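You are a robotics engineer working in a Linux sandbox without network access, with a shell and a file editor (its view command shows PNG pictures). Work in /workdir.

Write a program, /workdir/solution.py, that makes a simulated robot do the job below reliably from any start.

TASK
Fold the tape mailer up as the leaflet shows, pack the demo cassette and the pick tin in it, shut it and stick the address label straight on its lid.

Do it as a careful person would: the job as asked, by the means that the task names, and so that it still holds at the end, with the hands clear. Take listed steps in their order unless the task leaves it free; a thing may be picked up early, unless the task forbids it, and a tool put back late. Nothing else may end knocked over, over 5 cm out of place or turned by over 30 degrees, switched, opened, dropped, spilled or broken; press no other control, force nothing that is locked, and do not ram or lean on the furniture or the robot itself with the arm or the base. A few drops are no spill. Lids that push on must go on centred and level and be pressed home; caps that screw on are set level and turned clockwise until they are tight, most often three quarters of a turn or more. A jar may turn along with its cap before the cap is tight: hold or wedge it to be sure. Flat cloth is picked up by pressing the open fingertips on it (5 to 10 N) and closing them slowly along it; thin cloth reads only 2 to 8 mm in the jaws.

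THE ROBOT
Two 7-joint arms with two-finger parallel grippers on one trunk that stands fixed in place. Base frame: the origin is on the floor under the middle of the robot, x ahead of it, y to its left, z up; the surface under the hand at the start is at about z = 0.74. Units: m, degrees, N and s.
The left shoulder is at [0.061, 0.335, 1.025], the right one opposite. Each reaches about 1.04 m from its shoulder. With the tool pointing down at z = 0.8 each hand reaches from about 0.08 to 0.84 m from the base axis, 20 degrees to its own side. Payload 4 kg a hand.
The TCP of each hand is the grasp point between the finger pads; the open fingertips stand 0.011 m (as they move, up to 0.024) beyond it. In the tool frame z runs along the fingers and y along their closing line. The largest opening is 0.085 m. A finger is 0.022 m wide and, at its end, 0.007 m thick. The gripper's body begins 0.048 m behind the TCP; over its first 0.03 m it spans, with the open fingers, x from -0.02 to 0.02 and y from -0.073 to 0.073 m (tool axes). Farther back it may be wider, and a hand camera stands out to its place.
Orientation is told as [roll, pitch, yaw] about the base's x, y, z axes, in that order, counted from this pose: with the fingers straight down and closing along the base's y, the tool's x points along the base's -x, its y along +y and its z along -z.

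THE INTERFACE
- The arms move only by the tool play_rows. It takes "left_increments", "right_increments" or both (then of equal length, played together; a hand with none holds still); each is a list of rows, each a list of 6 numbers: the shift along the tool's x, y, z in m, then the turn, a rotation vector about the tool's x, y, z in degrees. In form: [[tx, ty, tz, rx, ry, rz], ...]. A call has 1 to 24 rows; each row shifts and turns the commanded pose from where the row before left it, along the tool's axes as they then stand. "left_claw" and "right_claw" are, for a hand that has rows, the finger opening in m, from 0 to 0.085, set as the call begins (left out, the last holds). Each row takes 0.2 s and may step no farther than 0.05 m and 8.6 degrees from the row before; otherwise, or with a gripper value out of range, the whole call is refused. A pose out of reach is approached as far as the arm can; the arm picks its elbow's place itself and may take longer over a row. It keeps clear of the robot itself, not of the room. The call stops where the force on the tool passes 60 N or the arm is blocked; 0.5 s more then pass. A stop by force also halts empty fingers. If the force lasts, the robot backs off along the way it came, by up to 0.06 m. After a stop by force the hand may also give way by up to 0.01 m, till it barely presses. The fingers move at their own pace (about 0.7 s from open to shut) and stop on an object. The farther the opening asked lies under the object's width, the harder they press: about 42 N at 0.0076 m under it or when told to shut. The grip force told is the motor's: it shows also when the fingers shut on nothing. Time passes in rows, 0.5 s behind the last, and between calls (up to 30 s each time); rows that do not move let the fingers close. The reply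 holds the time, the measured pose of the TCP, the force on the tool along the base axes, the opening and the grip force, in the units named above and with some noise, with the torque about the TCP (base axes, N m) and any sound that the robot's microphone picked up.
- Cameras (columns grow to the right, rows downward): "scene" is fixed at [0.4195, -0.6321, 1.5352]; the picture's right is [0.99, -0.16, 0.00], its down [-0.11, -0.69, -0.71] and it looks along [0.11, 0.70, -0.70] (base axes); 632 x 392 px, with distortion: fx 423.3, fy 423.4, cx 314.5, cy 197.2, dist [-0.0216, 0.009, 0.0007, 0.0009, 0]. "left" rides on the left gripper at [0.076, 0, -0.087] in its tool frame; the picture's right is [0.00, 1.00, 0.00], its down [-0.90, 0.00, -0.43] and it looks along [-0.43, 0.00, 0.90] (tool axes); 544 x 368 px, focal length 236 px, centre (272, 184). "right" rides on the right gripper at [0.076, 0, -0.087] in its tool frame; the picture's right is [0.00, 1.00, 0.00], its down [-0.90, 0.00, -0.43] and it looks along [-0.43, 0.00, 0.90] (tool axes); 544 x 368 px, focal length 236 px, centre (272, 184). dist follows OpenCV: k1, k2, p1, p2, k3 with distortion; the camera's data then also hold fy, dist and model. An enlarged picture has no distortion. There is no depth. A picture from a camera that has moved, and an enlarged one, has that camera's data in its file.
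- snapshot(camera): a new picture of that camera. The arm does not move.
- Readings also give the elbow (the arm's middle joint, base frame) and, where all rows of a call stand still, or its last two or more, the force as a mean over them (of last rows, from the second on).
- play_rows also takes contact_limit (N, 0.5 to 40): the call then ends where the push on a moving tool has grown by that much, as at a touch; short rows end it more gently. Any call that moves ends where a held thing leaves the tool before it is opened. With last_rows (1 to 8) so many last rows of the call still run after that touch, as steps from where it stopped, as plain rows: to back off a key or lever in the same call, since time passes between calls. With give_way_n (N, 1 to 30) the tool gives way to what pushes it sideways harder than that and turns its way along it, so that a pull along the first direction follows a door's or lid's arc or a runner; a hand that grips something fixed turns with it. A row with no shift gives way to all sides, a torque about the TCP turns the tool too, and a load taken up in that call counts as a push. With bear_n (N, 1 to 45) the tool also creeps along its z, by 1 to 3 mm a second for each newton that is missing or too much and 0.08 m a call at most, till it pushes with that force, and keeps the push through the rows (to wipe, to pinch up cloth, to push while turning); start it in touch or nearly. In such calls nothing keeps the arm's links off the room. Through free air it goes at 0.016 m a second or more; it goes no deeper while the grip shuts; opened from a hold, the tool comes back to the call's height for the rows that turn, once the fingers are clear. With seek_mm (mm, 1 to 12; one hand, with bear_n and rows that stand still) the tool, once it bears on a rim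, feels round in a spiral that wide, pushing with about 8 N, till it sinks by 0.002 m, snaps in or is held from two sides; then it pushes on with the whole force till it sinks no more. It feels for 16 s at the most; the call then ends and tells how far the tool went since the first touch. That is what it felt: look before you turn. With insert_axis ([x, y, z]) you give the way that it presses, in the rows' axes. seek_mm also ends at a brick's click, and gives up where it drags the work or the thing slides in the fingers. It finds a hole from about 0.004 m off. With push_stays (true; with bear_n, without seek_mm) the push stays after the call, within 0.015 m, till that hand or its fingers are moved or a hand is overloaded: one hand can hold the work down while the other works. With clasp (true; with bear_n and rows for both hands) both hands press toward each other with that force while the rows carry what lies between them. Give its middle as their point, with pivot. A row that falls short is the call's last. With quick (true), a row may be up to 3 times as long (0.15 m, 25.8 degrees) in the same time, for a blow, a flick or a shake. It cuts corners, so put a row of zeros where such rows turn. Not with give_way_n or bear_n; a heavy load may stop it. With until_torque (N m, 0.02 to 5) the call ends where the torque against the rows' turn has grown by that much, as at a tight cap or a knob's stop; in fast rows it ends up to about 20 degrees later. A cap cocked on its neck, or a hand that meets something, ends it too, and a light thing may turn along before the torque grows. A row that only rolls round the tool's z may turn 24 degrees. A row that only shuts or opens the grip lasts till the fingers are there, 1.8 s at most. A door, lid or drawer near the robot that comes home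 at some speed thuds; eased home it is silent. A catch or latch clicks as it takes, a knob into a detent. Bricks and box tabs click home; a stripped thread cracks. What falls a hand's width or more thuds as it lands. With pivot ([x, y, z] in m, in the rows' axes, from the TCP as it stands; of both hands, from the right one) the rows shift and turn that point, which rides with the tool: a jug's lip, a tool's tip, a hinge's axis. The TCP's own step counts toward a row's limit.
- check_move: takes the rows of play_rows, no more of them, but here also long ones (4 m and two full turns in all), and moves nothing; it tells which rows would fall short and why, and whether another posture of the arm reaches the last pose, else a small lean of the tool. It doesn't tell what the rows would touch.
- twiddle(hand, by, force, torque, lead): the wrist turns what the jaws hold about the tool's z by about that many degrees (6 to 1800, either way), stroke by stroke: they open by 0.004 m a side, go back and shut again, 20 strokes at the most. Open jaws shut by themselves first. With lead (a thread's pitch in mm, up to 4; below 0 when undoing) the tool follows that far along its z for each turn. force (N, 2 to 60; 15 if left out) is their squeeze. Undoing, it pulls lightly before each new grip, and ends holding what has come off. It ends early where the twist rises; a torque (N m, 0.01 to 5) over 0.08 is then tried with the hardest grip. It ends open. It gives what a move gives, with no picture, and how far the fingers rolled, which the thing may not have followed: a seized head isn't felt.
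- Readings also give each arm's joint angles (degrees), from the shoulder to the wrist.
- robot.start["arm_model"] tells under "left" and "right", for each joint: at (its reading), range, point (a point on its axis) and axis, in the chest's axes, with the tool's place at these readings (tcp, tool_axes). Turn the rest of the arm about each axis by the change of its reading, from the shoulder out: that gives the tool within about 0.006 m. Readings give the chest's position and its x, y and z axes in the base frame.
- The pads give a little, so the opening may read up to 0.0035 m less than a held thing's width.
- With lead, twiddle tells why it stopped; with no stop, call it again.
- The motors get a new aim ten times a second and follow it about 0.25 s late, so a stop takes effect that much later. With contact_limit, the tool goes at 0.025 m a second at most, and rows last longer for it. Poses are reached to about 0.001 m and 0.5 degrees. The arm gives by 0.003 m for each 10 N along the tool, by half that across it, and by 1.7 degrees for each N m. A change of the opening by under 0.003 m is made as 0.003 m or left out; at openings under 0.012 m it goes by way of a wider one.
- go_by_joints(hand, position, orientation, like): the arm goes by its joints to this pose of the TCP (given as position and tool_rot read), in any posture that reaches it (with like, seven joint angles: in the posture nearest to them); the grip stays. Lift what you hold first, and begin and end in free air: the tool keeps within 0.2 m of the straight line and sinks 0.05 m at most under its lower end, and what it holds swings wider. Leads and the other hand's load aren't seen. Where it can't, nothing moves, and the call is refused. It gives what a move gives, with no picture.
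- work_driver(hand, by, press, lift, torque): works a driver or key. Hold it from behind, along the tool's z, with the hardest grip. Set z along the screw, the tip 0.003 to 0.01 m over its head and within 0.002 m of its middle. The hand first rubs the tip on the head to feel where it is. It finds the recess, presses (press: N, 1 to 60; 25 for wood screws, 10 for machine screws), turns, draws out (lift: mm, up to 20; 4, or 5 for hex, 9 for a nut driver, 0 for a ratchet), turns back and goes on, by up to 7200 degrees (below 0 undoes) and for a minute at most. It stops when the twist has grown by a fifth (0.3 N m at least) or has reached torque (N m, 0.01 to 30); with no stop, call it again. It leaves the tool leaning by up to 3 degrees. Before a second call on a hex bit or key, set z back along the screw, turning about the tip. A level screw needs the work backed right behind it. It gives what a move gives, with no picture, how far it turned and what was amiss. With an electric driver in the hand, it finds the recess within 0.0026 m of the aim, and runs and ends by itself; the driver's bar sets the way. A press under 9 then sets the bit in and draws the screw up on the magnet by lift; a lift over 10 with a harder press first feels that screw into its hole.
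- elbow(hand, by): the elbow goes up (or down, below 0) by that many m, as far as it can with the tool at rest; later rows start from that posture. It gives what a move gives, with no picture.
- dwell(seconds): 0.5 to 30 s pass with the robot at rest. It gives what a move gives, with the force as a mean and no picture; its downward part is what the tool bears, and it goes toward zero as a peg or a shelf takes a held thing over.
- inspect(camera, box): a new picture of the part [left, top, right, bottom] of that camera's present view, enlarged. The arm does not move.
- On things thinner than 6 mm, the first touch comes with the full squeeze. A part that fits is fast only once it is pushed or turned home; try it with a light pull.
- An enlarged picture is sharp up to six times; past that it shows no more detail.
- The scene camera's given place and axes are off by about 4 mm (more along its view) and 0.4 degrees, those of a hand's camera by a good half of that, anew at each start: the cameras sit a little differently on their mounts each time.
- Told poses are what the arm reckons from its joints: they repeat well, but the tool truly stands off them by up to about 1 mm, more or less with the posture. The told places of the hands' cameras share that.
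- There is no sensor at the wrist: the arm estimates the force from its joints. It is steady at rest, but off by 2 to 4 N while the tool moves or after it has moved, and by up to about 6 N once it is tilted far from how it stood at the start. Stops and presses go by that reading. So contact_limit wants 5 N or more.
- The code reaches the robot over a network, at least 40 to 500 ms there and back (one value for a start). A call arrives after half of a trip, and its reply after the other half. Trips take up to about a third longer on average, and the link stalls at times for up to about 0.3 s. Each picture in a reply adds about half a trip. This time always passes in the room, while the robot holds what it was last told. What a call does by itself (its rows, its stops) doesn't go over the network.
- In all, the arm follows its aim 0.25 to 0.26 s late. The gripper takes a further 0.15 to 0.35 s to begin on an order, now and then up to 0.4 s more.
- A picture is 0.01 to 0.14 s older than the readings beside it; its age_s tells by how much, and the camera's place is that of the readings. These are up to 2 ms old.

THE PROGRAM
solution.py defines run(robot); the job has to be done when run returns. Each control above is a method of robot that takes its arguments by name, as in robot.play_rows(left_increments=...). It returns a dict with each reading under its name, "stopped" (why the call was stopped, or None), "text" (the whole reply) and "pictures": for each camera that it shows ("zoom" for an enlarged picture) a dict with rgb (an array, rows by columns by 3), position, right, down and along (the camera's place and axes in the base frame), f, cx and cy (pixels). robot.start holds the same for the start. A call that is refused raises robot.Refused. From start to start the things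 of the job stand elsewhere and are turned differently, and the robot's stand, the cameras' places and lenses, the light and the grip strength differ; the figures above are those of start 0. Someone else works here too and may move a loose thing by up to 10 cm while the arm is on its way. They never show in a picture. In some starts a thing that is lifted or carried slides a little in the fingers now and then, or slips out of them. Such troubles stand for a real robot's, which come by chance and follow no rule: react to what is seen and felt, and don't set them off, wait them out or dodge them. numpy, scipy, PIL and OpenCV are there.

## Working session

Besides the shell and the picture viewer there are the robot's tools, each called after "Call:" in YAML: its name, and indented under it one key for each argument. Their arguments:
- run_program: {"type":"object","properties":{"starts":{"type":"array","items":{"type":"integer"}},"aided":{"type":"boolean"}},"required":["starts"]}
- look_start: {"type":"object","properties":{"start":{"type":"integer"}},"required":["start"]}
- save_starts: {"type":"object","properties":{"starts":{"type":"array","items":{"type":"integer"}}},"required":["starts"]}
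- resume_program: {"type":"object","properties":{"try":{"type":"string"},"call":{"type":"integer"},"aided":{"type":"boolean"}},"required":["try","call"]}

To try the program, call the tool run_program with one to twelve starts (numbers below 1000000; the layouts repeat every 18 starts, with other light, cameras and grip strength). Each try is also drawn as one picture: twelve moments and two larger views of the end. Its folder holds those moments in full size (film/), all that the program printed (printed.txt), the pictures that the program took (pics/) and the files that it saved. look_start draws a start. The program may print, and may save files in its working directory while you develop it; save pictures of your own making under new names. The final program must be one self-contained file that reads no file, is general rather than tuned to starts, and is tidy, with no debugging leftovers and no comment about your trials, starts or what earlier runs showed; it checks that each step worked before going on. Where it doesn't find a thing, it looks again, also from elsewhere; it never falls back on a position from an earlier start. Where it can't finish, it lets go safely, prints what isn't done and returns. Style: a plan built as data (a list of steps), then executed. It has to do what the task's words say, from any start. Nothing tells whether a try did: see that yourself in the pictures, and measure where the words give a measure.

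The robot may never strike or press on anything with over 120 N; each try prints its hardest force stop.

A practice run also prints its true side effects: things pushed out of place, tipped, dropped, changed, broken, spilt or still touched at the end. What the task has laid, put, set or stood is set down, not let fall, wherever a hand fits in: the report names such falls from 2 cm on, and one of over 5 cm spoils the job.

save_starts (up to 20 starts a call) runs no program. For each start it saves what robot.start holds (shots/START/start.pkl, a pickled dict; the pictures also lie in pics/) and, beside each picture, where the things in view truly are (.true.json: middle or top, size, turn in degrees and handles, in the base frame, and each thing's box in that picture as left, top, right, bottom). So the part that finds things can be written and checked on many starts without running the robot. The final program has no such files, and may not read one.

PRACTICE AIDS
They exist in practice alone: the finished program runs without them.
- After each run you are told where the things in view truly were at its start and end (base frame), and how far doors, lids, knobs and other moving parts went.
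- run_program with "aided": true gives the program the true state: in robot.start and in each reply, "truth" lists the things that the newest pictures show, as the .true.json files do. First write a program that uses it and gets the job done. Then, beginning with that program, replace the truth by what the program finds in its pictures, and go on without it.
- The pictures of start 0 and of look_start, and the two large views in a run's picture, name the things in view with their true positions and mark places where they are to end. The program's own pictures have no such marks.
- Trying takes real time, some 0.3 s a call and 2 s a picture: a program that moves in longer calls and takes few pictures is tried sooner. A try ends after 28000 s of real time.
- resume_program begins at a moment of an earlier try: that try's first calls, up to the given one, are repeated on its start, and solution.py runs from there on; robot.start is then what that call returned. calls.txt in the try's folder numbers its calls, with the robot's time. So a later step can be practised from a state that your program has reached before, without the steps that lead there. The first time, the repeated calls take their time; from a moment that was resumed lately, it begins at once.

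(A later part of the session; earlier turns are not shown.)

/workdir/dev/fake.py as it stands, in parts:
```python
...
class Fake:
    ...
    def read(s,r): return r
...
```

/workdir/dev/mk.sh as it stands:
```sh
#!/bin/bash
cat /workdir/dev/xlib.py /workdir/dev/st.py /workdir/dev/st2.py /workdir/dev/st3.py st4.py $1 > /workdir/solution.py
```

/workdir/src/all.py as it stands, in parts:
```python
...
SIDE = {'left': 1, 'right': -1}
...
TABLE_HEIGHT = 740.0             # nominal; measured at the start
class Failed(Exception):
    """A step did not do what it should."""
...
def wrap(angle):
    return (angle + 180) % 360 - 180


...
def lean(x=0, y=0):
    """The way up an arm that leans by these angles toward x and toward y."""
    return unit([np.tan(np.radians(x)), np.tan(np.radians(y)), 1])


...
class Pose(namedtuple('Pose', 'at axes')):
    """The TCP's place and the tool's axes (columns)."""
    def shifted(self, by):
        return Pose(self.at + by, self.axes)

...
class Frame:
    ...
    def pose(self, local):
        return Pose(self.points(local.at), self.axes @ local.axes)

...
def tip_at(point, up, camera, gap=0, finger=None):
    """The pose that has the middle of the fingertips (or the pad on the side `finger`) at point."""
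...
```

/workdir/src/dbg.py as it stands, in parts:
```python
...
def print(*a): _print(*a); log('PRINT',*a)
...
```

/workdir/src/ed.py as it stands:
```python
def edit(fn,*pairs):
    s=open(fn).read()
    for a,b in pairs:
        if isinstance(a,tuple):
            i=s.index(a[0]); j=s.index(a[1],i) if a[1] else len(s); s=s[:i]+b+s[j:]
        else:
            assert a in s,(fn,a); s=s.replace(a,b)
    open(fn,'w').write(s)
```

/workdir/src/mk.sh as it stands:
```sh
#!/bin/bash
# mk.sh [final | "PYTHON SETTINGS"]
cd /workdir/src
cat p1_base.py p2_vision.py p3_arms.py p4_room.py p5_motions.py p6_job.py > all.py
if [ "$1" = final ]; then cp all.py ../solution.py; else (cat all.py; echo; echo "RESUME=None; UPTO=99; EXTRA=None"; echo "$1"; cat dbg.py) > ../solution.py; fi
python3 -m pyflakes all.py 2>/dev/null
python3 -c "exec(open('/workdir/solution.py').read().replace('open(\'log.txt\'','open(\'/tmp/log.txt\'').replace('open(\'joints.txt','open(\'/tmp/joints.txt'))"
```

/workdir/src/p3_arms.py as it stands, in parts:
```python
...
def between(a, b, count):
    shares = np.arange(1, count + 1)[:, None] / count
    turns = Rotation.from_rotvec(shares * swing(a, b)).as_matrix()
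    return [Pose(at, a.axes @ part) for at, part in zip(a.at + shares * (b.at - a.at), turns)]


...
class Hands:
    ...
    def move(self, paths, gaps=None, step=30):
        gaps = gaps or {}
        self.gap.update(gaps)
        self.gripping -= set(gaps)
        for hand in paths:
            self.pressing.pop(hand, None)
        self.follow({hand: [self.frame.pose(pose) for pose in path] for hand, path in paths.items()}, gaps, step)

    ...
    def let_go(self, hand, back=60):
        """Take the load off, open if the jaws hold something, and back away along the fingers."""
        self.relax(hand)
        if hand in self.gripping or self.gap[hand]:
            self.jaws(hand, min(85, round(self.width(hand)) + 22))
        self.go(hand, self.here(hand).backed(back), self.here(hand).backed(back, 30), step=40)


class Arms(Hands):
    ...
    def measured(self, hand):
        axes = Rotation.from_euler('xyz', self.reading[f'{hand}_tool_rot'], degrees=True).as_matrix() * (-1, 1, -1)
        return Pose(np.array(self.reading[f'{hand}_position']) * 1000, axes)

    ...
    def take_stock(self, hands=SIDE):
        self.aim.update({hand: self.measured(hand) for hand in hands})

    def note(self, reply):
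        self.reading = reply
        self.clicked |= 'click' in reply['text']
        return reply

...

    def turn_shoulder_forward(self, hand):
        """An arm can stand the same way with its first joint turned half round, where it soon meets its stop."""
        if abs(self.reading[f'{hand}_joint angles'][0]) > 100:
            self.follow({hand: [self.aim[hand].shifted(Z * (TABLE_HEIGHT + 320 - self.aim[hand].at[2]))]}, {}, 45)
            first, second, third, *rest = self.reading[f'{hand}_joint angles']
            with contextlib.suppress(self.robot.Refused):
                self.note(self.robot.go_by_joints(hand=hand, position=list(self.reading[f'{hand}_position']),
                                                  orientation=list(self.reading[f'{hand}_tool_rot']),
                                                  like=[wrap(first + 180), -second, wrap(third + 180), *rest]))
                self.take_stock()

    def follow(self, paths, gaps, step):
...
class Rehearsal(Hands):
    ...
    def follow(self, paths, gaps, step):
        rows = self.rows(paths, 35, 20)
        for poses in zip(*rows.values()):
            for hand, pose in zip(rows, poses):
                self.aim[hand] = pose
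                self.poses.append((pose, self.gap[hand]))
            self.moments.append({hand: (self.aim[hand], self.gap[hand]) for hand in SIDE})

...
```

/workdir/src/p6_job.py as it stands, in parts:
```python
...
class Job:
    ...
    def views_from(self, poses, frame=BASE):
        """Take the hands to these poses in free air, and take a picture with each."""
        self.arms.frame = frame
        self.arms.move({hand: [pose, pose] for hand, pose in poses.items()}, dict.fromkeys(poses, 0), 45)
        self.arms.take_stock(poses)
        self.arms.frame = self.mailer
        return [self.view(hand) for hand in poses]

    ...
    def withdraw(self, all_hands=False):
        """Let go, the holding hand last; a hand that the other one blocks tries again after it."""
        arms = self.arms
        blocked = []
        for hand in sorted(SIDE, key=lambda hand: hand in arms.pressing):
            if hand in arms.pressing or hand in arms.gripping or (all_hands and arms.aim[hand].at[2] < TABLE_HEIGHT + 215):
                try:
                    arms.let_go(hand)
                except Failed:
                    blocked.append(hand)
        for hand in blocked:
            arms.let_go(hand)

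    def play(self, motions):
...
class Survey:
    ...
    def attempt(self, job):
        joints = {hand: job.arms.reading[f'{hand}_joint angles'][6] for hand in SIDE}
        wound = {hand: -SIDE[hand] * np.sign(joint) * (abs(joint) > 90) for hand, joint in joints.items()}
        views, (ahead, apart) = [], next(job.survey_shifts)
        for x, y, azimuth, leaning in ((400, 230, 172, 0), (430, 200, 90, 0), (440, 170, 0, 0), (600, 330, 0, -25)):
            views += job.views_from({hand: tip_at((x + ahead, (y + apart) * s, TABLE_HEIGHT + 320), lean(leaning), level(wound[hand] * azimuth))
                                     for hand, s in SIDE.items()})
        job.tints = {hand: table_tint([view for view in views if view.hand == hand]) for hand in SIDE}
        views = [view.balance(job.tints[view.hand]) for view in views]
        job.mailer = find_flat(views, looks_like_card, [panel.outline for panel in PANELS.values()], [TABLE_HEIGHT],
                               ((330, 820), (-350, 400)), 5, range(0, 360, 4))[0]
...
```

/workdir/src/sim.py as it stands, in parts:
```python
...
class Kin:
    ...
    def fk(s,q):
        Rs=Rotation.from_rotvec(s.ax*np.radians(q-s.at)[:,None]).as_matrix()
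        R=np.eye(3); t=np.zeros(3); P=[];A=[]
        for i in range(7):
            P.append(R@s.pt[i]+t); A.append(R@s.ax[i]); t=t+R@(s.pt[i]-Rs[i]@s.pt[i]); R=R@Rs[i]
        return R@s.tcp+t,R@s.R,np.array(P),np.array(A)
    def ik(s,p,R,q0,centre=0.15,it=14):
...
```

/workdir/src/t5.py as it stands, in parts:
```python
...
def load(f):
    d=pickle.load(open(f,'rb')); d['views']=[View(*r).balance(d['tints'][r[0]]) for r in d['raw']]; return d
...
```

```bash
cd /workdir/src; cat > /tmp/e.py <<'EOF'
from ed import edit
edit('p3_arms.py',
('''    def turn_shoulder_forward(self, hand):
        """An arm can stand the same way with its first joint turned half round, where it soon meets its stop."""
        if abs(self.reading[f'{hand}_joint angles'][0]) > 100:
            self.follow({hand: [self.aim[hand].shifted(Z * (TABLE_HEIGHT + 320 - self.aim[hand].at[2]))]}, {}, 45)
            first, second, third, *rest = self.reading[f'{hand}_joint angles']
            with contextlib.suppress(self.robot.Refused):
                self.note(self.robot.go_by_joints(hand=hand, position=list(self.reading[f'{hand}_position']),
                                                  orientation=list(self.reading[f'{hand}_tool_rot']),
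                                                  like=[wrap(first + 180), -second, wrap(third + 180), *rest]))
                self.take_stock()
''','''    def joints(self, hand):
        return self.reading[f'{hand}_joint angles']

    def rise(self, hand):
        self.follow({hand: [self.aim[hand].shifted(Z * (TABLE_HEIGHT + 320 - self.aim[hand].at[2]))]}, {}, 45)

    def take_posture(self, hand, pose, joints):
        angles = Rotation.from_matrix(pose.axes * (-1, 1, -1)).as_euler('xyz', degrees=True)
        with contextlib.suppress(self.robot.Refused):
            self.note(self.robot.go_by_joints(hand=hand, position=(pose.at / 1000).tolist(), orientation=angles.tolist(), like=joints))
            self.take_stock([hand])

    def turn_shoulder_forward(self, hand):
        """An arm can stand the same way with its first joint turned half round, where it soon meets its stop."""
        if abs(self.joints(hand)[0]) > 100:
            self.rise(hand)
            first, second, third, *rest = self.joints(hand)
            self.take_posture(hand, self.measured(hand), [wrap(first + 180), -second, wrap(third + 180), *rest])

    def is_twisted(self, hand):
        """So can a wrist that has passed through straight."""
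        return self.joints(hand)[5] < -20

    def untwist(self, hand):
        """Turn the wrist back high over the table, where it is nearly straight and the hand swings little."""
        straight = tip_at((680, 335 * SIDE[hand], TABLE_HEIGHT + 330), lean(-40), X)
        with contextlib.suppress(Failed):
            self.rise(hand)
        if self.aim[hand].at[2] < TABLE_HEIGHT + 200:
            raise Failed(f'the {hand} wrist is at its stop')
        with contextlib.suppress(Failed):
            self.follow({hand: [straight]}, {}, 45)
        self.take_posture(hand, straight, [0, 15, 0, 95, 0, 30, 0])

    def travel(self, poses):
        """Take the empty hands to these poses in free air, with their wrists the right way round."""
        go = partial(self.move, {hand: [pose, pose] for hand, pose in poses.items()}, dict.fromkeys(poses, 0), 45)
        try:
            go()
        except Failed:
            if not any(map(self.is_twisted, poses)):
                raise
        for hand in (twisted := list(filter(self.is_twisted, poses))):
            self.untwist(hand)
        if twisted:
            go()
        self.take_stock(poses)
'''))
edit('p6_job.py',
('''        """Take the hands to these poses in free air, and take a picture with each."""
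        self.arms.frame = frame
        self.arms.move({hand: [pose, pose] for hand, pose in poses.items()}, dict.fromkeys(poses, 0), 45)
        self.arms.take_stock(poses)
''','''        self.arms.frame = frame
        self.arms.travel(poses)
'''),
('''        for hand in blocked:
            arms.let_go(hand)
''','''        for hand in blocked:
            (arms.untwist if arms.is_twisted(hand) else arms.let_go)(hand)
'''),
('''        joints = {hand: job.arms.reading[f'{hand}_joint angles'][6] for hand in SIDE}
''','''        joints = {hand: job.arms.joints(hand)[6] for hand in SIDE}
'''))
EOF
PYTHONPATH=. python3 /tmp/e.py; ./mk.sh final
cat > t35.py <<'EOF'
exec(open('/workdir/src/sim.py').read().split("def fine")[0])
start=pickle.load(open('/workdir/shots/6/start.pkl','rb'))
for h,q0 in (('left',[5,56,41,45,121,-98,-158]),('left',[42,60,112,86,100,-118,-175]),('left',[46,69,103,94,93,-106,-175]),('right',[-5,56,-41,45,-121,-98,158])):
    K=Kin(start['arm_model'][h]); q=np.array(q0,float); p,R,_,_=K.fk(q); a=Pose(p*1000,R)
    st=tip_at((680,335*SIDE[h],1070),lean(-40),X)
    up=a.shifted(Z*(1060-a.at[2]))
    print(h,q,a.at)
    for u,v,n in((a,up,3),(up,st,12)):
        for b in between(u,v,n):
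            q,e=K.ik(b.at/1000,b.axes,q,it=30)
        print('  ',q,'%.3f'%e)
    g,e=K.ik(st.at/1000,st.axes,[0,15,0,95,0,30,0],centre=0,it=60); print('  goal',g,e)
    pts=np.array([K.fk(q+(g-q)*t)[0]*1000 for t in np.linspace(0,1,21)])
    print('  dev %.0f sink %.0f'%(np.linalg.norm(pts-st.at,axis=1).max(),st.at[2]-pts[:,2].min()))
EOF
python3 t35.py
```

```text
left [   5.   56.   41.   45.  121.  -98. -158.] [702. 277. 965.]
   [   0.   55.   43.   26.  116. -111. -170.] 0.000
   [  52.   38.   91.   96.  111.  -58. -128.] 0.000
  goal [-1. 15. -0. 94. -1. 30.  1.] 1.3125079666809856e-10
  dev 174 sink 0
left [  42.   60.  112.   86.  100. -118. -175.] [ 566.  247. 1047.]
   [  44.   50.  101.   84.  109. -107. -175.] 0.021
   [  52.   46.  101.   96.  103.  -68. -125.] 0.000
  goal [-1. 15. -0. 94. -1. 30.  1.] 1.3125079666809856e-10
  dev 190 sink 0
left [  46.   69.  103.   94.   93. -106. -175.] [593. 215. 930.]
   [  45.   55.  104.   79.  103. -110. -175.] 0.053
   [  52.   46.  101.   96.  102.  -69. -125.] 0.000
  goal [-1. 15. -0. 94. -1. 30.  1.] 1.3125079666809856e-10
  dev 191 sink 0
right [  -5.   56.  -41.   45. -121.  -98.  158.] [ 693. -387.  979.]
   [  -2.   55.  -44.   30. -116. -109.  168.] 0.000
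   [ -49.   43.  -89.   93. -106.  -59.  128.] 0.000
  goal [-1. 15. -0. 95. -1. 30.  1.] 1.4427131607214888e-10
  dev 173 sink 0
```

```bash
cd /workdir/src; ./mk.sh "RESUME=('108_start222',3); UPTO=3"
```

```text
(no output)
```

Call:
resume_program:
  try: "108_start222"
  call: 55
  aided: true

```text
start 222: the program ran to its end; ended at 178 s after 43 calls; force stops 0; side effects: none; picture: runs/109_start222/film.png
truly, at the start (base frame, m): tape mailer middle [0.624, 0.094, 0.742], turned -90.0 degrees; demo cassette middle [0.581, 0.36, 0.786], turned -95.0 degrees; tape mailer inside top [0.628, 0.094, 0.743], turned -90.0 degrees; pick tin middle [0.512, 0.366, 0.76], turned -95.0 degrees; address label middle [0.582, -0.218, 0.816], turned -81.0 degrees; order board middle [0.552, 0.363, 0.752], turned -95.0 degrees; tape mailer left front ear middle [0.549, 0.196, 0.742], turned to -0.0 degrees (shut 90.0, open 0.0); tape mailer left inner wall middle [0.625, 0.266, 0.742], turned to 0.0 degrees (shut 90.0, open 0.0); tape mailer left wall top middle [0.625, 0.236, 0.742], turned to -0.0 degrees (shut 90.0, open 0.0); tape mailer left outer wall middle [0.625, 0.205, 0.742], turned to -0.0 degrees (shut 90.0, open 0.0); tape mailer right front ear middle [0.548, -0.006, 0.742], turned to 0.0 degrees (shut 90.0, open 0.0); tape mailer front wall middle [0.547, 0.095, 0.742], turned to -0.0 degrees (shut 90.0, open 0.0); label feeder middle [0.636, -0.209, 0.777], turned -81.0 degrees; tape mailer left back ear middle [0.7, 0.195, 0.742], turned to -0.0 degrees (shut 90.0, open 0.0); tape mailer right inner wall middle [0.622, -0.078, 0.742], turned to 0.0 degrees (shut 90.0, open 0.0); tape mailer right wall top middle [0.622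, -0.048, 0.742], turned to -0.0 degrees (shut 90.0, open 0.0)
truly, at the end (base frame, m): tape mailer middle [0.713, 0.12, 0.742], turned 89.0 degrees; demo cassette middle [0.578, 0.358, 0.786], turned -97.0 degrees; tape mailer inside top [0.709, 0.12, 0.743], turned 89.0 degrees; pick tin middle [0.509, 0.366, 0.76], turned -97.0 degrees; address label middle [0.582, -0.218, 0.816], turned -81.0 degrees; tape mailer right lid wing middle [0.58, 0.214, 0.798], turned to 0.1 degrees (shut 90.0, open 0.0); tape mailer left lid wing middle [0.577, 0.03, 0.798], turned to 0.3 degrees (shut 90.0, open 0.0); tape mailer right back ear middle [0.644, 0.222, 0.756], turned to 0.1 degrees (shut 90.0, open 0.0); tape mailer left back ear middle [0.641, 0.02, 0.756], turned to 0.3 degrees (shut 90.0, open 0.0); tape mailer tuck flap middle [0.526, 0.122, 0.843], turned to 22.1 degrees (shut 90.0, open 0.0); tape mailer lid middle [0.579, 0.122, 0.798], turned to 0.7 degrees (shut 90.0, open 0.0); tape mailer left inner wall middle [0.711, -0.052, 0.742], turned to -0.1 degrees (shut 90.0, open 0.0); tape mailer left wall top middle [0.712, -0.022, 0.742], turned to 1.3 degrees (shut 90.0, open 0.0); tape mailer right inner wall middle [0.715, 0.292, 0.742], turned to -0.0 degrees (shut 90.0, open 0.0); tape mailer right wall top middle [0.715, 0.262, 0.742], turned to -0.0 degrees (shut 90.0, open 0.0); order board middle [0.549, 0.361, 0.751], turned -97.0 degrees
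truly, parts that move: tape mailer left front ear turns from 90 (shut) to 0 (open) degrees: -0 at the start, -24.9 to -0 on the way, -9.1 at the end; tape mailer left inner wall turns from 90 (shut) to 0 (open) degrees: 0 at the start, -0.1 to 0 on the way, -0.1 at the end; tape mailer left wall top turns from 90 (shut) to 0 (open) degrees: -0 at the start, -0.2 to 1.3 on the way, 1.3 at the end; tape mailer left outer wall turns from 90 (shut) to 0 (open) degrees: -0 at the start, -0.1 to 0.4 on the way, -0 at the end; tape mailer right front ear turns from 90 (shut) to 0 (open) degrees: 0 at the start, -24.9 to 0 on the way, -9.1 at the end; tape mailer front wall turns from 90 (shut) to 0 (open) degrees: -0 at the start, -0 to 145.3 on the way, 83.2 at the end; tape mailer left back ear turns from 90 (shut) to 0 (open) degrees: -0 at the start, -0 to 0.3 on the way, 0.3 at the end; tape mailer right inner wall turns from 90 (shut) to 0 (open) degrees: 0 at the start, 0 to 0 on the way, -0 at the end
Gave up (practice stop). Not done: stand the back wall up; turn the left ears in; roll the left side over its ears; turn the right ears in; roll the right side over its ears; pack the cassette; pack the pick tin; turn the left wing in; turn the right wing in; bend the tuck flap; shut the lid; stick the label on
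```

```bash
cd /workdir/runs/109_start222; cat joints.txt | cut -c1-170 | head -30; cut -c1-200 log.txt
```

```text
58 play_rows slide -34 36 -41 89 -7 62 2 258 471 1368 534 257 961 12 13 -2 100 0 68 -15 153 -315 1435 431 -234 1005
59 play_rows take 42 73 22 34 1 96 -119 361 62 1146 583 59 795 12 13 -2 100 0 68 -15 153 -315 1435 431 -233 1005
60 play_rows take 42 73 22 34 1 96 -119 361 62 1146 583 58 795 12 13 -2 100 0 68 -15 154 -315 1435 431 -233 1005
61 play_rows slide 36 42 30 120 60 -18 -55 291 167 1337 585 197 796 12 13 -2 100 0 68 -15 154 -315 1435 431 -233 1005
62 play_rows slide 11 66 25 54 121 -68 -63 438 261 1197 754 156 796 12 13 -2 100 0 68 -15 153 -315 1435 431 -233 1005
63 play_rows slide 3 65 29 32 123 -86 -75 442 313 1200 788 216 912 12 13 -2 100 0 68 -15 153 -315 1435 430 -233 1005
64 play_rows travel 4 56 39 45 123 -97 -158 409 311 1259 702 282 964 10 56 -9 39 -20 79 -12 404 -277 1261 702 -41 961
65 play_rows rise -1 55 38 26 120 -110 -172 407 342 1263 702 282 1061 10 56 -9 40 -20 78 -12 404 -277 1262 702 -41 962
66 play_rows untwist 51 32 83 96 119 -51 -132 211 160 1379 664 336 1089 10 56 -9 40 -20 78 -12 404 -277 1261 702 -41 962
67 go_by_joints take_posture -1 15 0 95 -1 30 2 169 337 1431 664 335 1088 10 56 -9 40 -20 78 -12 404 -277 1262 702 -41 962
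68 play_rows travel -12 54 -10 44 -20 86 8 391 405 1274 703 281 962 10 56 -9 40 -20 78 -12 404 -277 1262 702 -42 962
71 play_rows hold_down -12 54 -10 44 -20 86 8 390 405 1275 703 281 963 10 62 -22 76 -33 43 8 426 -269 1223 549 81 775
72 play_rows hold_down -12 54 -10 44 -20 86 8 390 405 1274 702 281 963 9 63 -23 78 -34 40 10 431 -276 1216 546 79 764
73 play_rows hold_down -12 54 -10 44 -20 86 8 390 405 1274 702 281 963 9 63 -23 78 -34 40 11 431 -277 1216 546 79 764
74 play_rows hover 65 31 53 109 -30 45 -89 159 134 1384 468 132 898 9 63 -23 78 -34 40 11 431 -278 1216 546 79 764
77 play_rows pry 57 39 41 114 -42 32 -80 211 109 1349 467 130 806 9 63 -23 78 -34 40 11 431 -278 1216 546 79 764
78 play_rows tip_up 54 42 36 115 -45 27 -77 232 104 1336 468 131 777 9 63 -23 78 -34 40 11 431 -278 1216 546 79 764
79 play_rows tip_up 53 43 35 115 -47 26 -75 240 104 1331 468 131 767 9 63 -23 78 -34 40 11 431 -278 1216 546 79 764
80 play_rows tip_up 52 44 35 113 -46 28 -76 245 102 1327 476 130 767 9 63 -23 78 -34 40 11 431 -278 1216 546 79 764
81 play_rows tip_up 54 42 40 110 -42 33 -79 233 105 1335 487 131 795 9 63 -23 78 -34 40 11 431 -278 1216 548 79 764
82 play_rows tip_up 56 39 40 115 -42 30 -79 215 109 1348 466 131 800 9 63 -23 78 -34 40 11 431 -278 1216 548 79 764
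83 play_rows pry 51 44 39 105 -41 35 -79 252 104 1324 519 131 792 9 63 -23 78 -34 40 11 431 -278 1216 548 79 764
84 play_rows lift_back_wall 53 43 40 108 -43 33 -78 241 101 1328 504 131 791 9 63 -23 78 -34 40 11 431 -278 1216 548 79 764
85 play_rows lift_back_wall 53 43 40 109 -43 33 -77 240 102 1329 505 131 793 9 63 -23 78 -34 40 11 431 -278 1216 548 79 764
86 play_rows lift_back_wall 53 43 40 109 -43 33 -78 239 102 1330 504 131 793 10 62 -22 77 -33 43 8 426 -268 1224 549 81 775
87 play_rows lift_back_wall 53 43 40 109 -43 33 -78 239 102 1329 504 131 793 11 59 -21 77 -32 45 5 414 -269 1243 548 81 805
88 play_rows hold_down 53 43 40 109 -43 33 -78 240 102 1329 504 131 793 2 76 -19 43 -31 60 8 467 -319 1130 736 -13 773
89 play_rows hold_down 53 43 40 109 -43 33 -78 240 102 1329 504 131 793 2 76 -20 44 -31 58 11 468 -324 1126 734 -14 763
90 play_rows hold_down 53 43 40 109 -43 33 -78 240 102 1329 504 131 793 2 76 -20 45 -31 58 11 468 -325 1127 734 -14 763
91 play_rows lift_back_wall 52 40 49 87 -32 58 -86 234 122 1346 579 132 922 2 76 -20 45 -31 58 11 468 -325 1127 734 -14 763
STEP 3 lift the back wall call 57 t=90/163
  slide to [712.  120.  741.1] 90.0
   width left 2.8
  look#9 c70 q0.91 (712 120 90) err [-0.4 -0.2] -0.1 front=83/? LfrontE=-0/-9 RfrontE=-1/-9
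  play c70 cost 0.31
   hold r F [-0.8  0.1 26.2] aim off [ -6.9   7.  -23.6]
  glance#10 c76 q0.79 (712 120 90) err [-0.2 -0.1] -0.1 
   give l [-1.   0.6  2.7]
   give l [-1.9  4.6  1.9]
   give l [-0.6  5.7 -0.2]
   width left 3.2
   hold r F [ 1.5 -0.2 17.5] aim off [ -3.3   7.2 -17.9]
  look#11 c100 q0.79 (714 120 89) err [-0.2 -0.8] 0.3 front=82/? back=34/? lid=-1/1 tuck=21/22 LfrontE=-0/-9 RfrontE=-1/-9
PRINT Gave up (practice stop). Not done: stand the back wall up; turn the left ears in; roll the left side over its ears; turn the right ears in; roll the right side over its ears; pack the cassette; 
END call 100 real 354
```

```bash
cd /workdir; cp src/all.py dev/all_110.py; python3 dev/ends.py 107; cd src; ./mk.sh "UPTO=99"; cat /workdir/dev/ends.py; cat /workdir/dev/S
```

```text
import sys, glob, os, re, json
import numpy as np
from PIL import Image, ImageDraw
run=sys.argv[1]
dirs=sorted(glob.glob(f'/workdir/runs/{run}_start*'))
def crop(p):
    return Image.open(p).convert('RGB').crop((130,20,410,230))
W=Image.new('RGB',(280*6,210*((len(dirs)+2)//3)))
for k,d in enumerate(dirs):
    pics=sorted(glob.glob(d+'/pics/*_left.png'),key=lambda p:int(os.path.basename(p).split('_')[0]))
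    allp=sorted(glob.glob(d+'/pics/*_[lr]*.png'),key=lambda p:int(os.path.basename(p).split('_')[0]))
    names=[os.path.basename(p) for p in allp]
    # the first pair of pictures after the last run of left-only pictures of the packing
    idx=[i for i in range(len(names)-4) if all('left' in n for n in names[i:i+3])]
    i=idx[-1]
    while 'right' not in names[i]: i+=1
    for j,p in enumerate((allp[i-1],allp[-1])):
        im=crop(p); ImageDraw.Draw(im).text((3,3),d.split('start')[-1]+' '+os.path.basename(p),fill='yellow')
        W.paste(im,((k%3*2+j)*280,k//3*210))
W.save('/tmp/ends.png')
#!/bin/bash
# short logs: S [runno] [start]
n=$(ls -td /workdir/runs/*|head -1|xargs basename|cut -d_ -f1)
for d in $(ls -dv /workdir/runs/${1:-$n}_start${2:-*}); do echo "== $(basename $d)"; python3 - $d/log.txt <<'P'
import sys,re
out=''
for l in open(sys.argv[1]):
    l=re.sub(' +',' ',l.strip()).replace('[ ','[').replace(' ]',']')
    if l.startswith('STEP'): w=l.split(); out+='\n%s@%s'%(w[1],w[-2]); continue
    if l.startswith('give'): out+=' g'+l[7:] if '-v' in sys.argv else ''; continue
    if l.startswith(('glance','width','hold','survey','ARMS')): continue
    if l.startswith(('shows','edge')) or l.startswith('top') and float(l.split()[1])>.6: continue
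    if l.startswith('play'): c=float(l.split()[-1]); out+=' COST%.1f'%c if c>.6 else ''; continue
    if l.startswith('look'):
        q=float(re.search(r' q([\d.]+)',l)[1]); f=[x for x in re.findall(r'\S+=\S+',l) if not re.search('top|inner',x) and not(re.search(r'E=-?[012]/',x))]
        f=[x for x in f if not re.match(r'[LR]\w+E=\d+/(8[4-9]|9.)',x)]
        f=[x for x in f if not re.match(r'(front|back)=(7[3-9]|8.|9[012])',x)]
        if f or q<.7: out+=' <'+('q%.2f '%q if q<.7 else '')+' '.join(x.replace('/?','') for x in f)+'>'
        continue
    if l.startswith('slide'): out+=' >'+str([round(float(x)) for x in re.findall(r'-?[\d.]+',l)][:2]+[round(float(l.split()[-1]))]); continue
    if l.startswith('TEXT'): out+=' '+('click' if 'heard: click' in l else 'left-tool' if 'held thing' in l else '!'+l[5:130]); continue
    if l.startswith('find'): out+=' '+re.sub(r'#\d+ (pick |address )?','-',re.sub(r'\[[^]]*\] -?\d+ err','',l)); continue
    out+=' | '+l[:110]
print(out.strip())
P
doneTraceback (most recent call last):
  File "/workdir/dev/ends.py", line 15, in <module>
    i=idx[-1]
      ~~~^^^^
IndexError: list index out of range
```

View /tmp/ends.png

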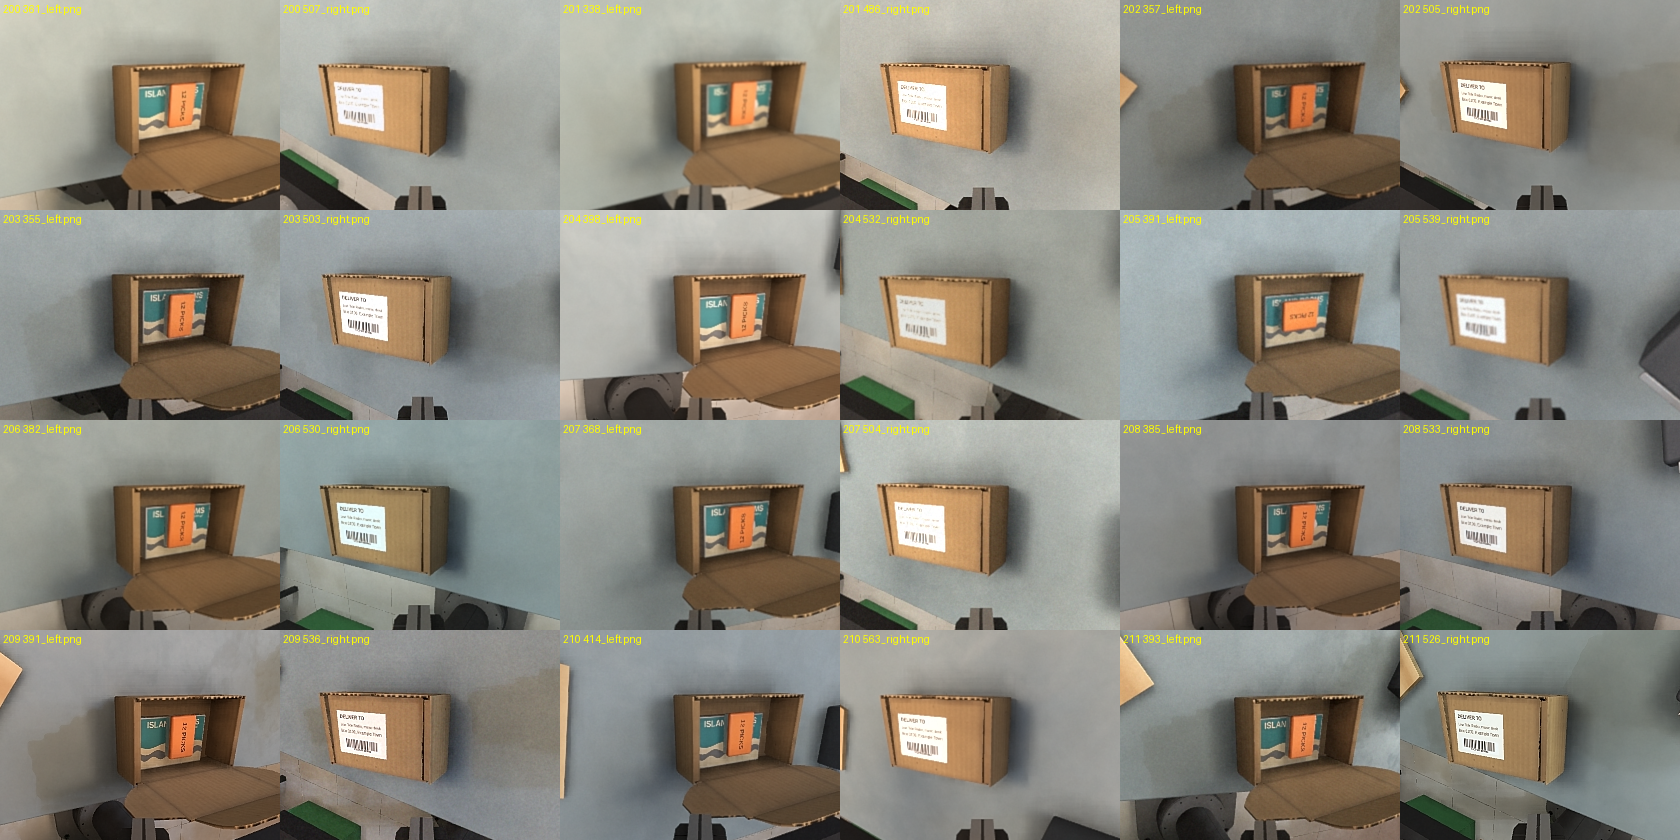

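```bash
cd /workdir; python3 - <<'EOF'
s=open('dev/ends.py').read()
s=s.replace("""    i=idx[-1]
    while 'right' not in names[i]: i+=1
""","""    i=idx[-1] if idx else len(names)-1
    while i<len(names)-1 and 'right' not in names[i]: i+=1
""")
open('dev/ends.py','w').write(s)
EOF
python3 dev/ends.py 107; cp /tmp/ends.png /tmp/ends107.png
```

```text
(no output)
```

Call:
run_program:
  starts: [212,222,223,224,225,226,227,228,229,230,231,234]

```text
start 212: the program ran to its end; ended at 843 s after 456 calls; force stops 0; side effects: none; picture: runs/110_start212/film.png
truly, at the start (base frame, m): tape mailer middle [0.546, -0.026, 0.741], turned -103.0 degrees; demo cassette middle [0.598, 0.282, 0.786], turned -115.0 degrees; tape mailer inside top [0.549, -0.027, 0.743], turned -103.0 degrees; pick tin middle [0.535, 0.311, 0.76], turned -115.0 degrees; address label middle [0.517, -0.324, 0.816], turned -104.0 degrees; order board middle [0.571, 0.294, 0.751], turned -115.0 degrees; tape mailer left inner wall middle [0.584, 0.141, 0.741], turned to -0.0 degrees (shut 90.0, open 0.0); tape mailer left front ear middle [0.495, 0.089, 0.741], turned to -0.0 degrees (shut 90.0, open 0.0); tape mailer left wall top middle [0.578, 0.112, 0.741], turned to -0.0 degrees (shut 90.0, open 0.0); tape mailer right outer wall middle [0.521, -0.134, 0.741], turned to -0.0 degrees (shut 90.0, open 0.0); tape mailer right wall top middle [0.514, -0.164, 0.741], turned to -0.0 degrees (shut 90.0, open 0.0); tape mailer left outer wall middle [0.571, 0.082, 0.741], turned to -0.0 degrees (shut 90.0, open 0.0); tape mailer right inner wall middle [0.507, -0.193, 0.741], turned to -0.0 degrees (shut 90.0, open 0.0); tape mailer right back ear middle [0.596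, -0.141, 0.741], turned to 0.0 degrees (shut 90.0, open 0.0); tape mailer right front ear middle [0.45, -0.108, 0.741], turned to -0.0 degrees (shut 90.0, open 0.0); tape mailer back wall middle [0.62, -0.043, 0.741], turned to -0.0 degrees (shut 90.0, open 0.0)
truly, at the end (base frame, m): address label middle [0.469, -0.019, 0.796], turned -83.0 degrees; tape mailer left wall top middle [0.484, -0.117, 0.796], turned to 92.5 degrees (shut 90.0, open 0.0); tape mailer right wall top middle [0.461, 0.042, 0.796], turned to 92.5 degrees (shut 90.0, open 0.0); tape mailer left lid wing middle [0.481, -0.109, 0.774], turned to 88.9 degrees (shut 90.0, open 0.0); tape mailer left outer wall middle [0.484, -0.12, 0.769], turned to 89.5 degrees (shut 90.0, open 0.0); tape mailer right lid wing middle [0.461, 0.034, 0.774], turned to 88.9 degrees (shut 90.0, open 0.0); tape mailer right outer wall middle [0.46, 0.045, 0.769], turned to 89.5 degrees (shut 90.0, open 0.0); tape mailer left inner wall middle [0.483, -0.113, 0.77], turned to 86.8 degrees (shut 90.0, open 0.0); tape mailer right inner wall middle [0.461, 0.038, 0.77], turned to 86.8 degrees (shut 90.0, open 0.0); tape mailer lid middle [0.472, -0.037, 0.794], turned to 91.5 degrees (shut 90.0, open 0.0); label feeder middle [0.571, -0.337, 0.777], turned -104.0 degrees; tape mailer back wall middle [0.424, -0.044, 0.769], turned to 91.3 degrees (shut 90.0, open 0.0); tape mailer tuck flap middle [0.518, -0.031, 0.768], turned to 88.0 degrees (shut 90.0, open 0.0); tape mailer front wall middle [0.521, -0.03, 0.769], turned to 89.2 degrees (shut 90.0, open 0.0); order board middle [0.571, 0.294, 0.751], turned -115.0 degrees
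truly, parts that move: tape mailer left inner wall turns from 90 (shut) to 0 (open) degrees: -0 at the start, -0.1 to 129.2 on the way, 86.8 at the end; tape mailer left front ear turns from 90 (shut) to 0 (open) degrees: -0 at the start, -24 to 159.3 on the way, 89.4 at the end; tape mailer left wall top turns from 90 (shut) to 0 (open) degrees: -0 at the start, -0.1 to 95 on the way, 92.5 at the end; tape mailer right outer wall turns from 90 (shut) to 0 (open) degrees: -0 at the start, -0.2 to 90.7 on the way, 89.5 at the end; tape mailer right wall top turns from 90 (shut) to 0 (open) degrees: -0 at the start, -0 to 94.3 on the way, 92.5 at the end; tape mailer left outer wall turns from 90 (shut) to 0 (open) degrees: -0 at the start, -0.6 to 90.6 on the way, 89.5 at the end; tape mailer right inner wall turns from 90 (shut) to 0 (open) degrees: -0 at the start, -0 to 131.8 on the way, 86.8 at the end; tape mailer right back ear turns from 90 (shut) to 0 (open) degrees: 0 at the start, -24.1 to 152.2 on the way, 89.4 at the end
The mailer is folded, packed, shut and labelled.

start 222: the program ran to its end; ended at 767 s after 486 calls; force stops 0; side effects: none; picture: runs/110_start222/film.png
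truly, at the start (base frame, m): tape mailer middle [0.624, 0.094, 0.742], turned -90.0 degrees; demo cassette middle [0.581, 0.36, 0.786], turned -95.0 degrees; tape mailer inside top [0.628, 0.094, 0.743], turned -90.0 degrees; pick tin middle [0.512, 0.366, 0.76], turned -95.0 degrees; address label middle [0.582, -0.218, 0.816], turned -81.0 degrees; order board middle [0.552, 0.363, 0.752], turned -95.0 degrees; tape mailer left front ear middle [0.549, 0.196, 0.742], turned to -0.0 degrees (shut 90.0, open 0.0); tape mailer left inner wall middle [0.625, 0.266, 0.742], turned to 0.0 degrees (shut 90.0, open 0.0); tape mailer left wall top middle [0.625, 0.236, 0.742], turned to -0.0 degrees (shut 90.0, open 0.0); tape mailer left outer wall middle [0.625, 0.205, 0.742], turned to -0.0 degrees (shut 90.0, open 0.0); tape mailer right front ear middle [0.548, -0.006, 0.742], turned to 0.0 degrees (shut 90.0, open 0.0); tape mailer front wall middle [0.547, 0.095, 0.742], turned to -0.0 degrees (shut 90.0, open 0.0); label feeder middle [0.636, -0.209, 0.777], turned -81.0 degrees; tape mailer left back ear middle [0.7, 0.195, 0.742], turned to -0.0 degrees (shut 90.0, open 0.0); tape mailer right inner wall middle [0.622, -0.078, 0.742], turned to 0.0 degrees (shut 90.0, open 0.0); tape mailer right wall top middle [0.622, -0.048, 0.742], turned to -0.0 degrees (shut 90.0, open 0.0)
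truly, at the end (base frame, m): address label middle [0.5, 0.043, 0.796], turned -75.0 degrees; tape mailer right wall top middle [0.483, 0.102, 0.796], turned to 92.6 degrees (shut 90.0, open 0.0); tape mailer left wall top middle [0.528, -0.052, 0.797], turned to 90.4 degrees (shut 90.0, open 0.0); tape mailer right lid wing middle [0.484, 0.094, 0.774], turned to 88.9 degrees (shut 90.0, open 0.0); tape mailer right outer wall middle [0.482, 0.105, 0.769], turned to 89.5 degrees (shut 90.0, open 0.0); tape mailer left lid wing middle [0.525, -0.045, 0.774], turned to 88.9 degrees (shut 90.0, open 0.0); tape mailer left outer wall middle [0.529, -0.055, 0.769], turned to 89.5 degrees (shut 90.0, open 0.0); tape mailer right inner wall middle [0.484, 0.098, 0.77], turned to 86.7 degrees (shut 90.0, open 0.0); tape mailer left inner wall middle [0.527, -0.049, 0.77], turned to 88.9 degrees (shut 90.0, open 0.0); label feeder middle [0.636, -0.209, 0.777], turned -81.0 degrees; tape mailer lid middle [0.505, 0.025, 0.794], turned to 91.5 degrees (shut 90.0, open 0.0); tape mailer back wall middle [0.459, 0.011, 0.769], turned to 91.3 degrees (shut 90.0, open 0.0); tape mailer tuck flap middle [0.55, 0.038, 0.768], turned to 88.0 degrees (shut 90.0, open 0.0); tape mailer front wall middle [0.553, 0.039, 0.769], turned to 89.2 degrees (shut 90.0, open 0.0); order board middle [0.549, 0.361, 0.751], turned -97.0 degrees
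truly, parts that move: tape mailer left front ear turns from 90 (shut) to 0 (open) degrees: -0 at the start, -24.8 to 160.2 on the way, 89.4 at the end; tape mailer left inner wall turns from 90 (shut) to 0 (open) degrees: 0 at the start, 0 to 137.3 on the way, 88.9 at the end; tape mailer left wall top turns from 90 (shut) to 0 (open) degrees: -0 at the start, -0.5 to 91.8 on the way, 90.4 at the end; tape mailer left outer wall turns from 90 (shut) to 0 (open) degrees: -0 at the start, -0.6 to 90.5 on the way, 89.5 at the end; tape mailer right front ear turns from 90 (shut) to 0 (open) degrees: 0 at the start, -24.8 to 150.3 on the way, 89.4 at the end; tape mailer front wall turns from 90 (shut) to 0 (open) degrees: -0 at the start, -0 to 145.3 on the way, 89.2 at the end; tape mailer left back ear turns from 90 (shut) to 0 (open) degrees: -0 at the start, -24.5 to 163 on the way, 89.4 at the end; tape mailer right inner wall turns from 90 (shut) to 0 (open) degrees: 0 at the start, 0 to 128.1 on the way, 86.7 at the end
The mailer is folded, packed, shut and labelled.

start 223: the program ran to its end; ended at 754 s after 465 calls; force stops 0; side effects: none; picture: runs/110_start223/film.png
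truly, at the start (base frame, m): tape mailer middle [0.492, 0.166, 0.742], turned -120.0 degrees; demo cassette middle [0.459, 0.407, 0.786], turned 100.0 degrees; tape mailer inside top [0.495, 0.164, 0.743], turned -120.0 degrees; pick tin middle [0.528, 0.419, 0.76], turned 100.0 degrees; address label middle [0.499, -0.192, 0.816], turned -114.0 degrees; tape mailer right inner wall middle [0.406, 0.017, 0.742], turned to -0.0 degrees (shut 90.0, open 0.0); tape mailer right wall top middle [0.421, 0.043, 0.742], turned to -0.0 degrees (shut 90.0, open 0.0); tape mailer right outer wall middle [0.436, 0.069, 0.742], turned to -0.0 degrees (shut 90.0, open 0.0); tape mailer right front ear middle [0.376, 0.116, 0.742], turned to 0.0 degrees (shut 90.0, open 0.0); tape mailer right back ear middle [0.506, 0.04, 0.742], turned to -0.0 degrees (shut 90.0, open 0.0); order board middle [0.488, 0.412, 0.752], turned 100.0 degrees; tape mailer left front ear middle [0.478, 0.291, 0.742], turned to -0.0 degrees (shut 90.0, open 0.0); tape mailer right lid wing middle [0.577, 0.01, 0.742], turned to -0.0 degrees (shut 90.0, open 0.0); tape mailer left inner wall middle [0.578, 0.314, 0.742], turned to -0.0 degrees (shut 90.0, open 0.0); tape mailer left wall top middle [0.563, 0.288, 0.742], turned to -0.0 degrees (shut 90.0, open 0.0); tape mailer left outer wall middle [0.548, 0.262, 0.742], turned to -0.0 degrees (shut 90.0, open 0.0)
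truly, at the end (base frame, m): address label middle [0.516, 0.067, 0.796], turned -83.0 degrees; tape mailer right wall top middle [0.507, 0.128, 0.796], turned to 92.5 degrees (shut 90.0, open 0.0); tape mailer left wall top middle [0.531, -0.031, 0.797], turned to 90.0 degrees (shut 90.0, open 0.0); tape mailer right lid wing middle [0.508, 0.12, 0.774], turned to 88.9 degrees (shut 90.0, open 0.0); tape mailer right outer wall middle [0.507, 0.131, 0.769], turned to 89.5 degrees (shut 90.0, open 0.0); tape mailer left lid wing middle [0.529, -0.024, 0.774], turned to 88.9 degrees (shut 90.0, open 0.0); tape mailer left outer wall middle [0.531, -0.034, 0.769], turned to 89.5 degrees (shut 90.0, open 0.0); tape mailer right inner wall middle [0.508, 0.124, 0.77], turned to 86.8 degrees (shut 90.0, open 0.0); tape mailer left inner wall middle [0.53, -0.027, 0.77], turned to 89.3 degrees (shut 90.0, open 0.0); label feeder middle [0.549, -0.215, 0.777], turned -114.0 degrees; tape mailer lid middle [0.519, 0.048, 0.794], turned to 91.5 degrees (shut 90.0, open 0.0); tape mailer back wall middle [0.471, 0.041, 0.769], turned to 91.3 degrees (shut 90.0, open 0.0); tape mailer tuck flap middle [0.565, 0.055, 0.768], turned to 88.0 degrees (shut 90.0, open 0.0); tape mailer front wall middle [0.568, 0.055, 0.769], turned to 89.2 degrees (shut 90.0, open 0.0); order board middle [0.488, 0.412, 0.751], turned 99.0 degrees; mailer leaflet middle [0.86, 0.178, 0.873], turned -76.0 degrees
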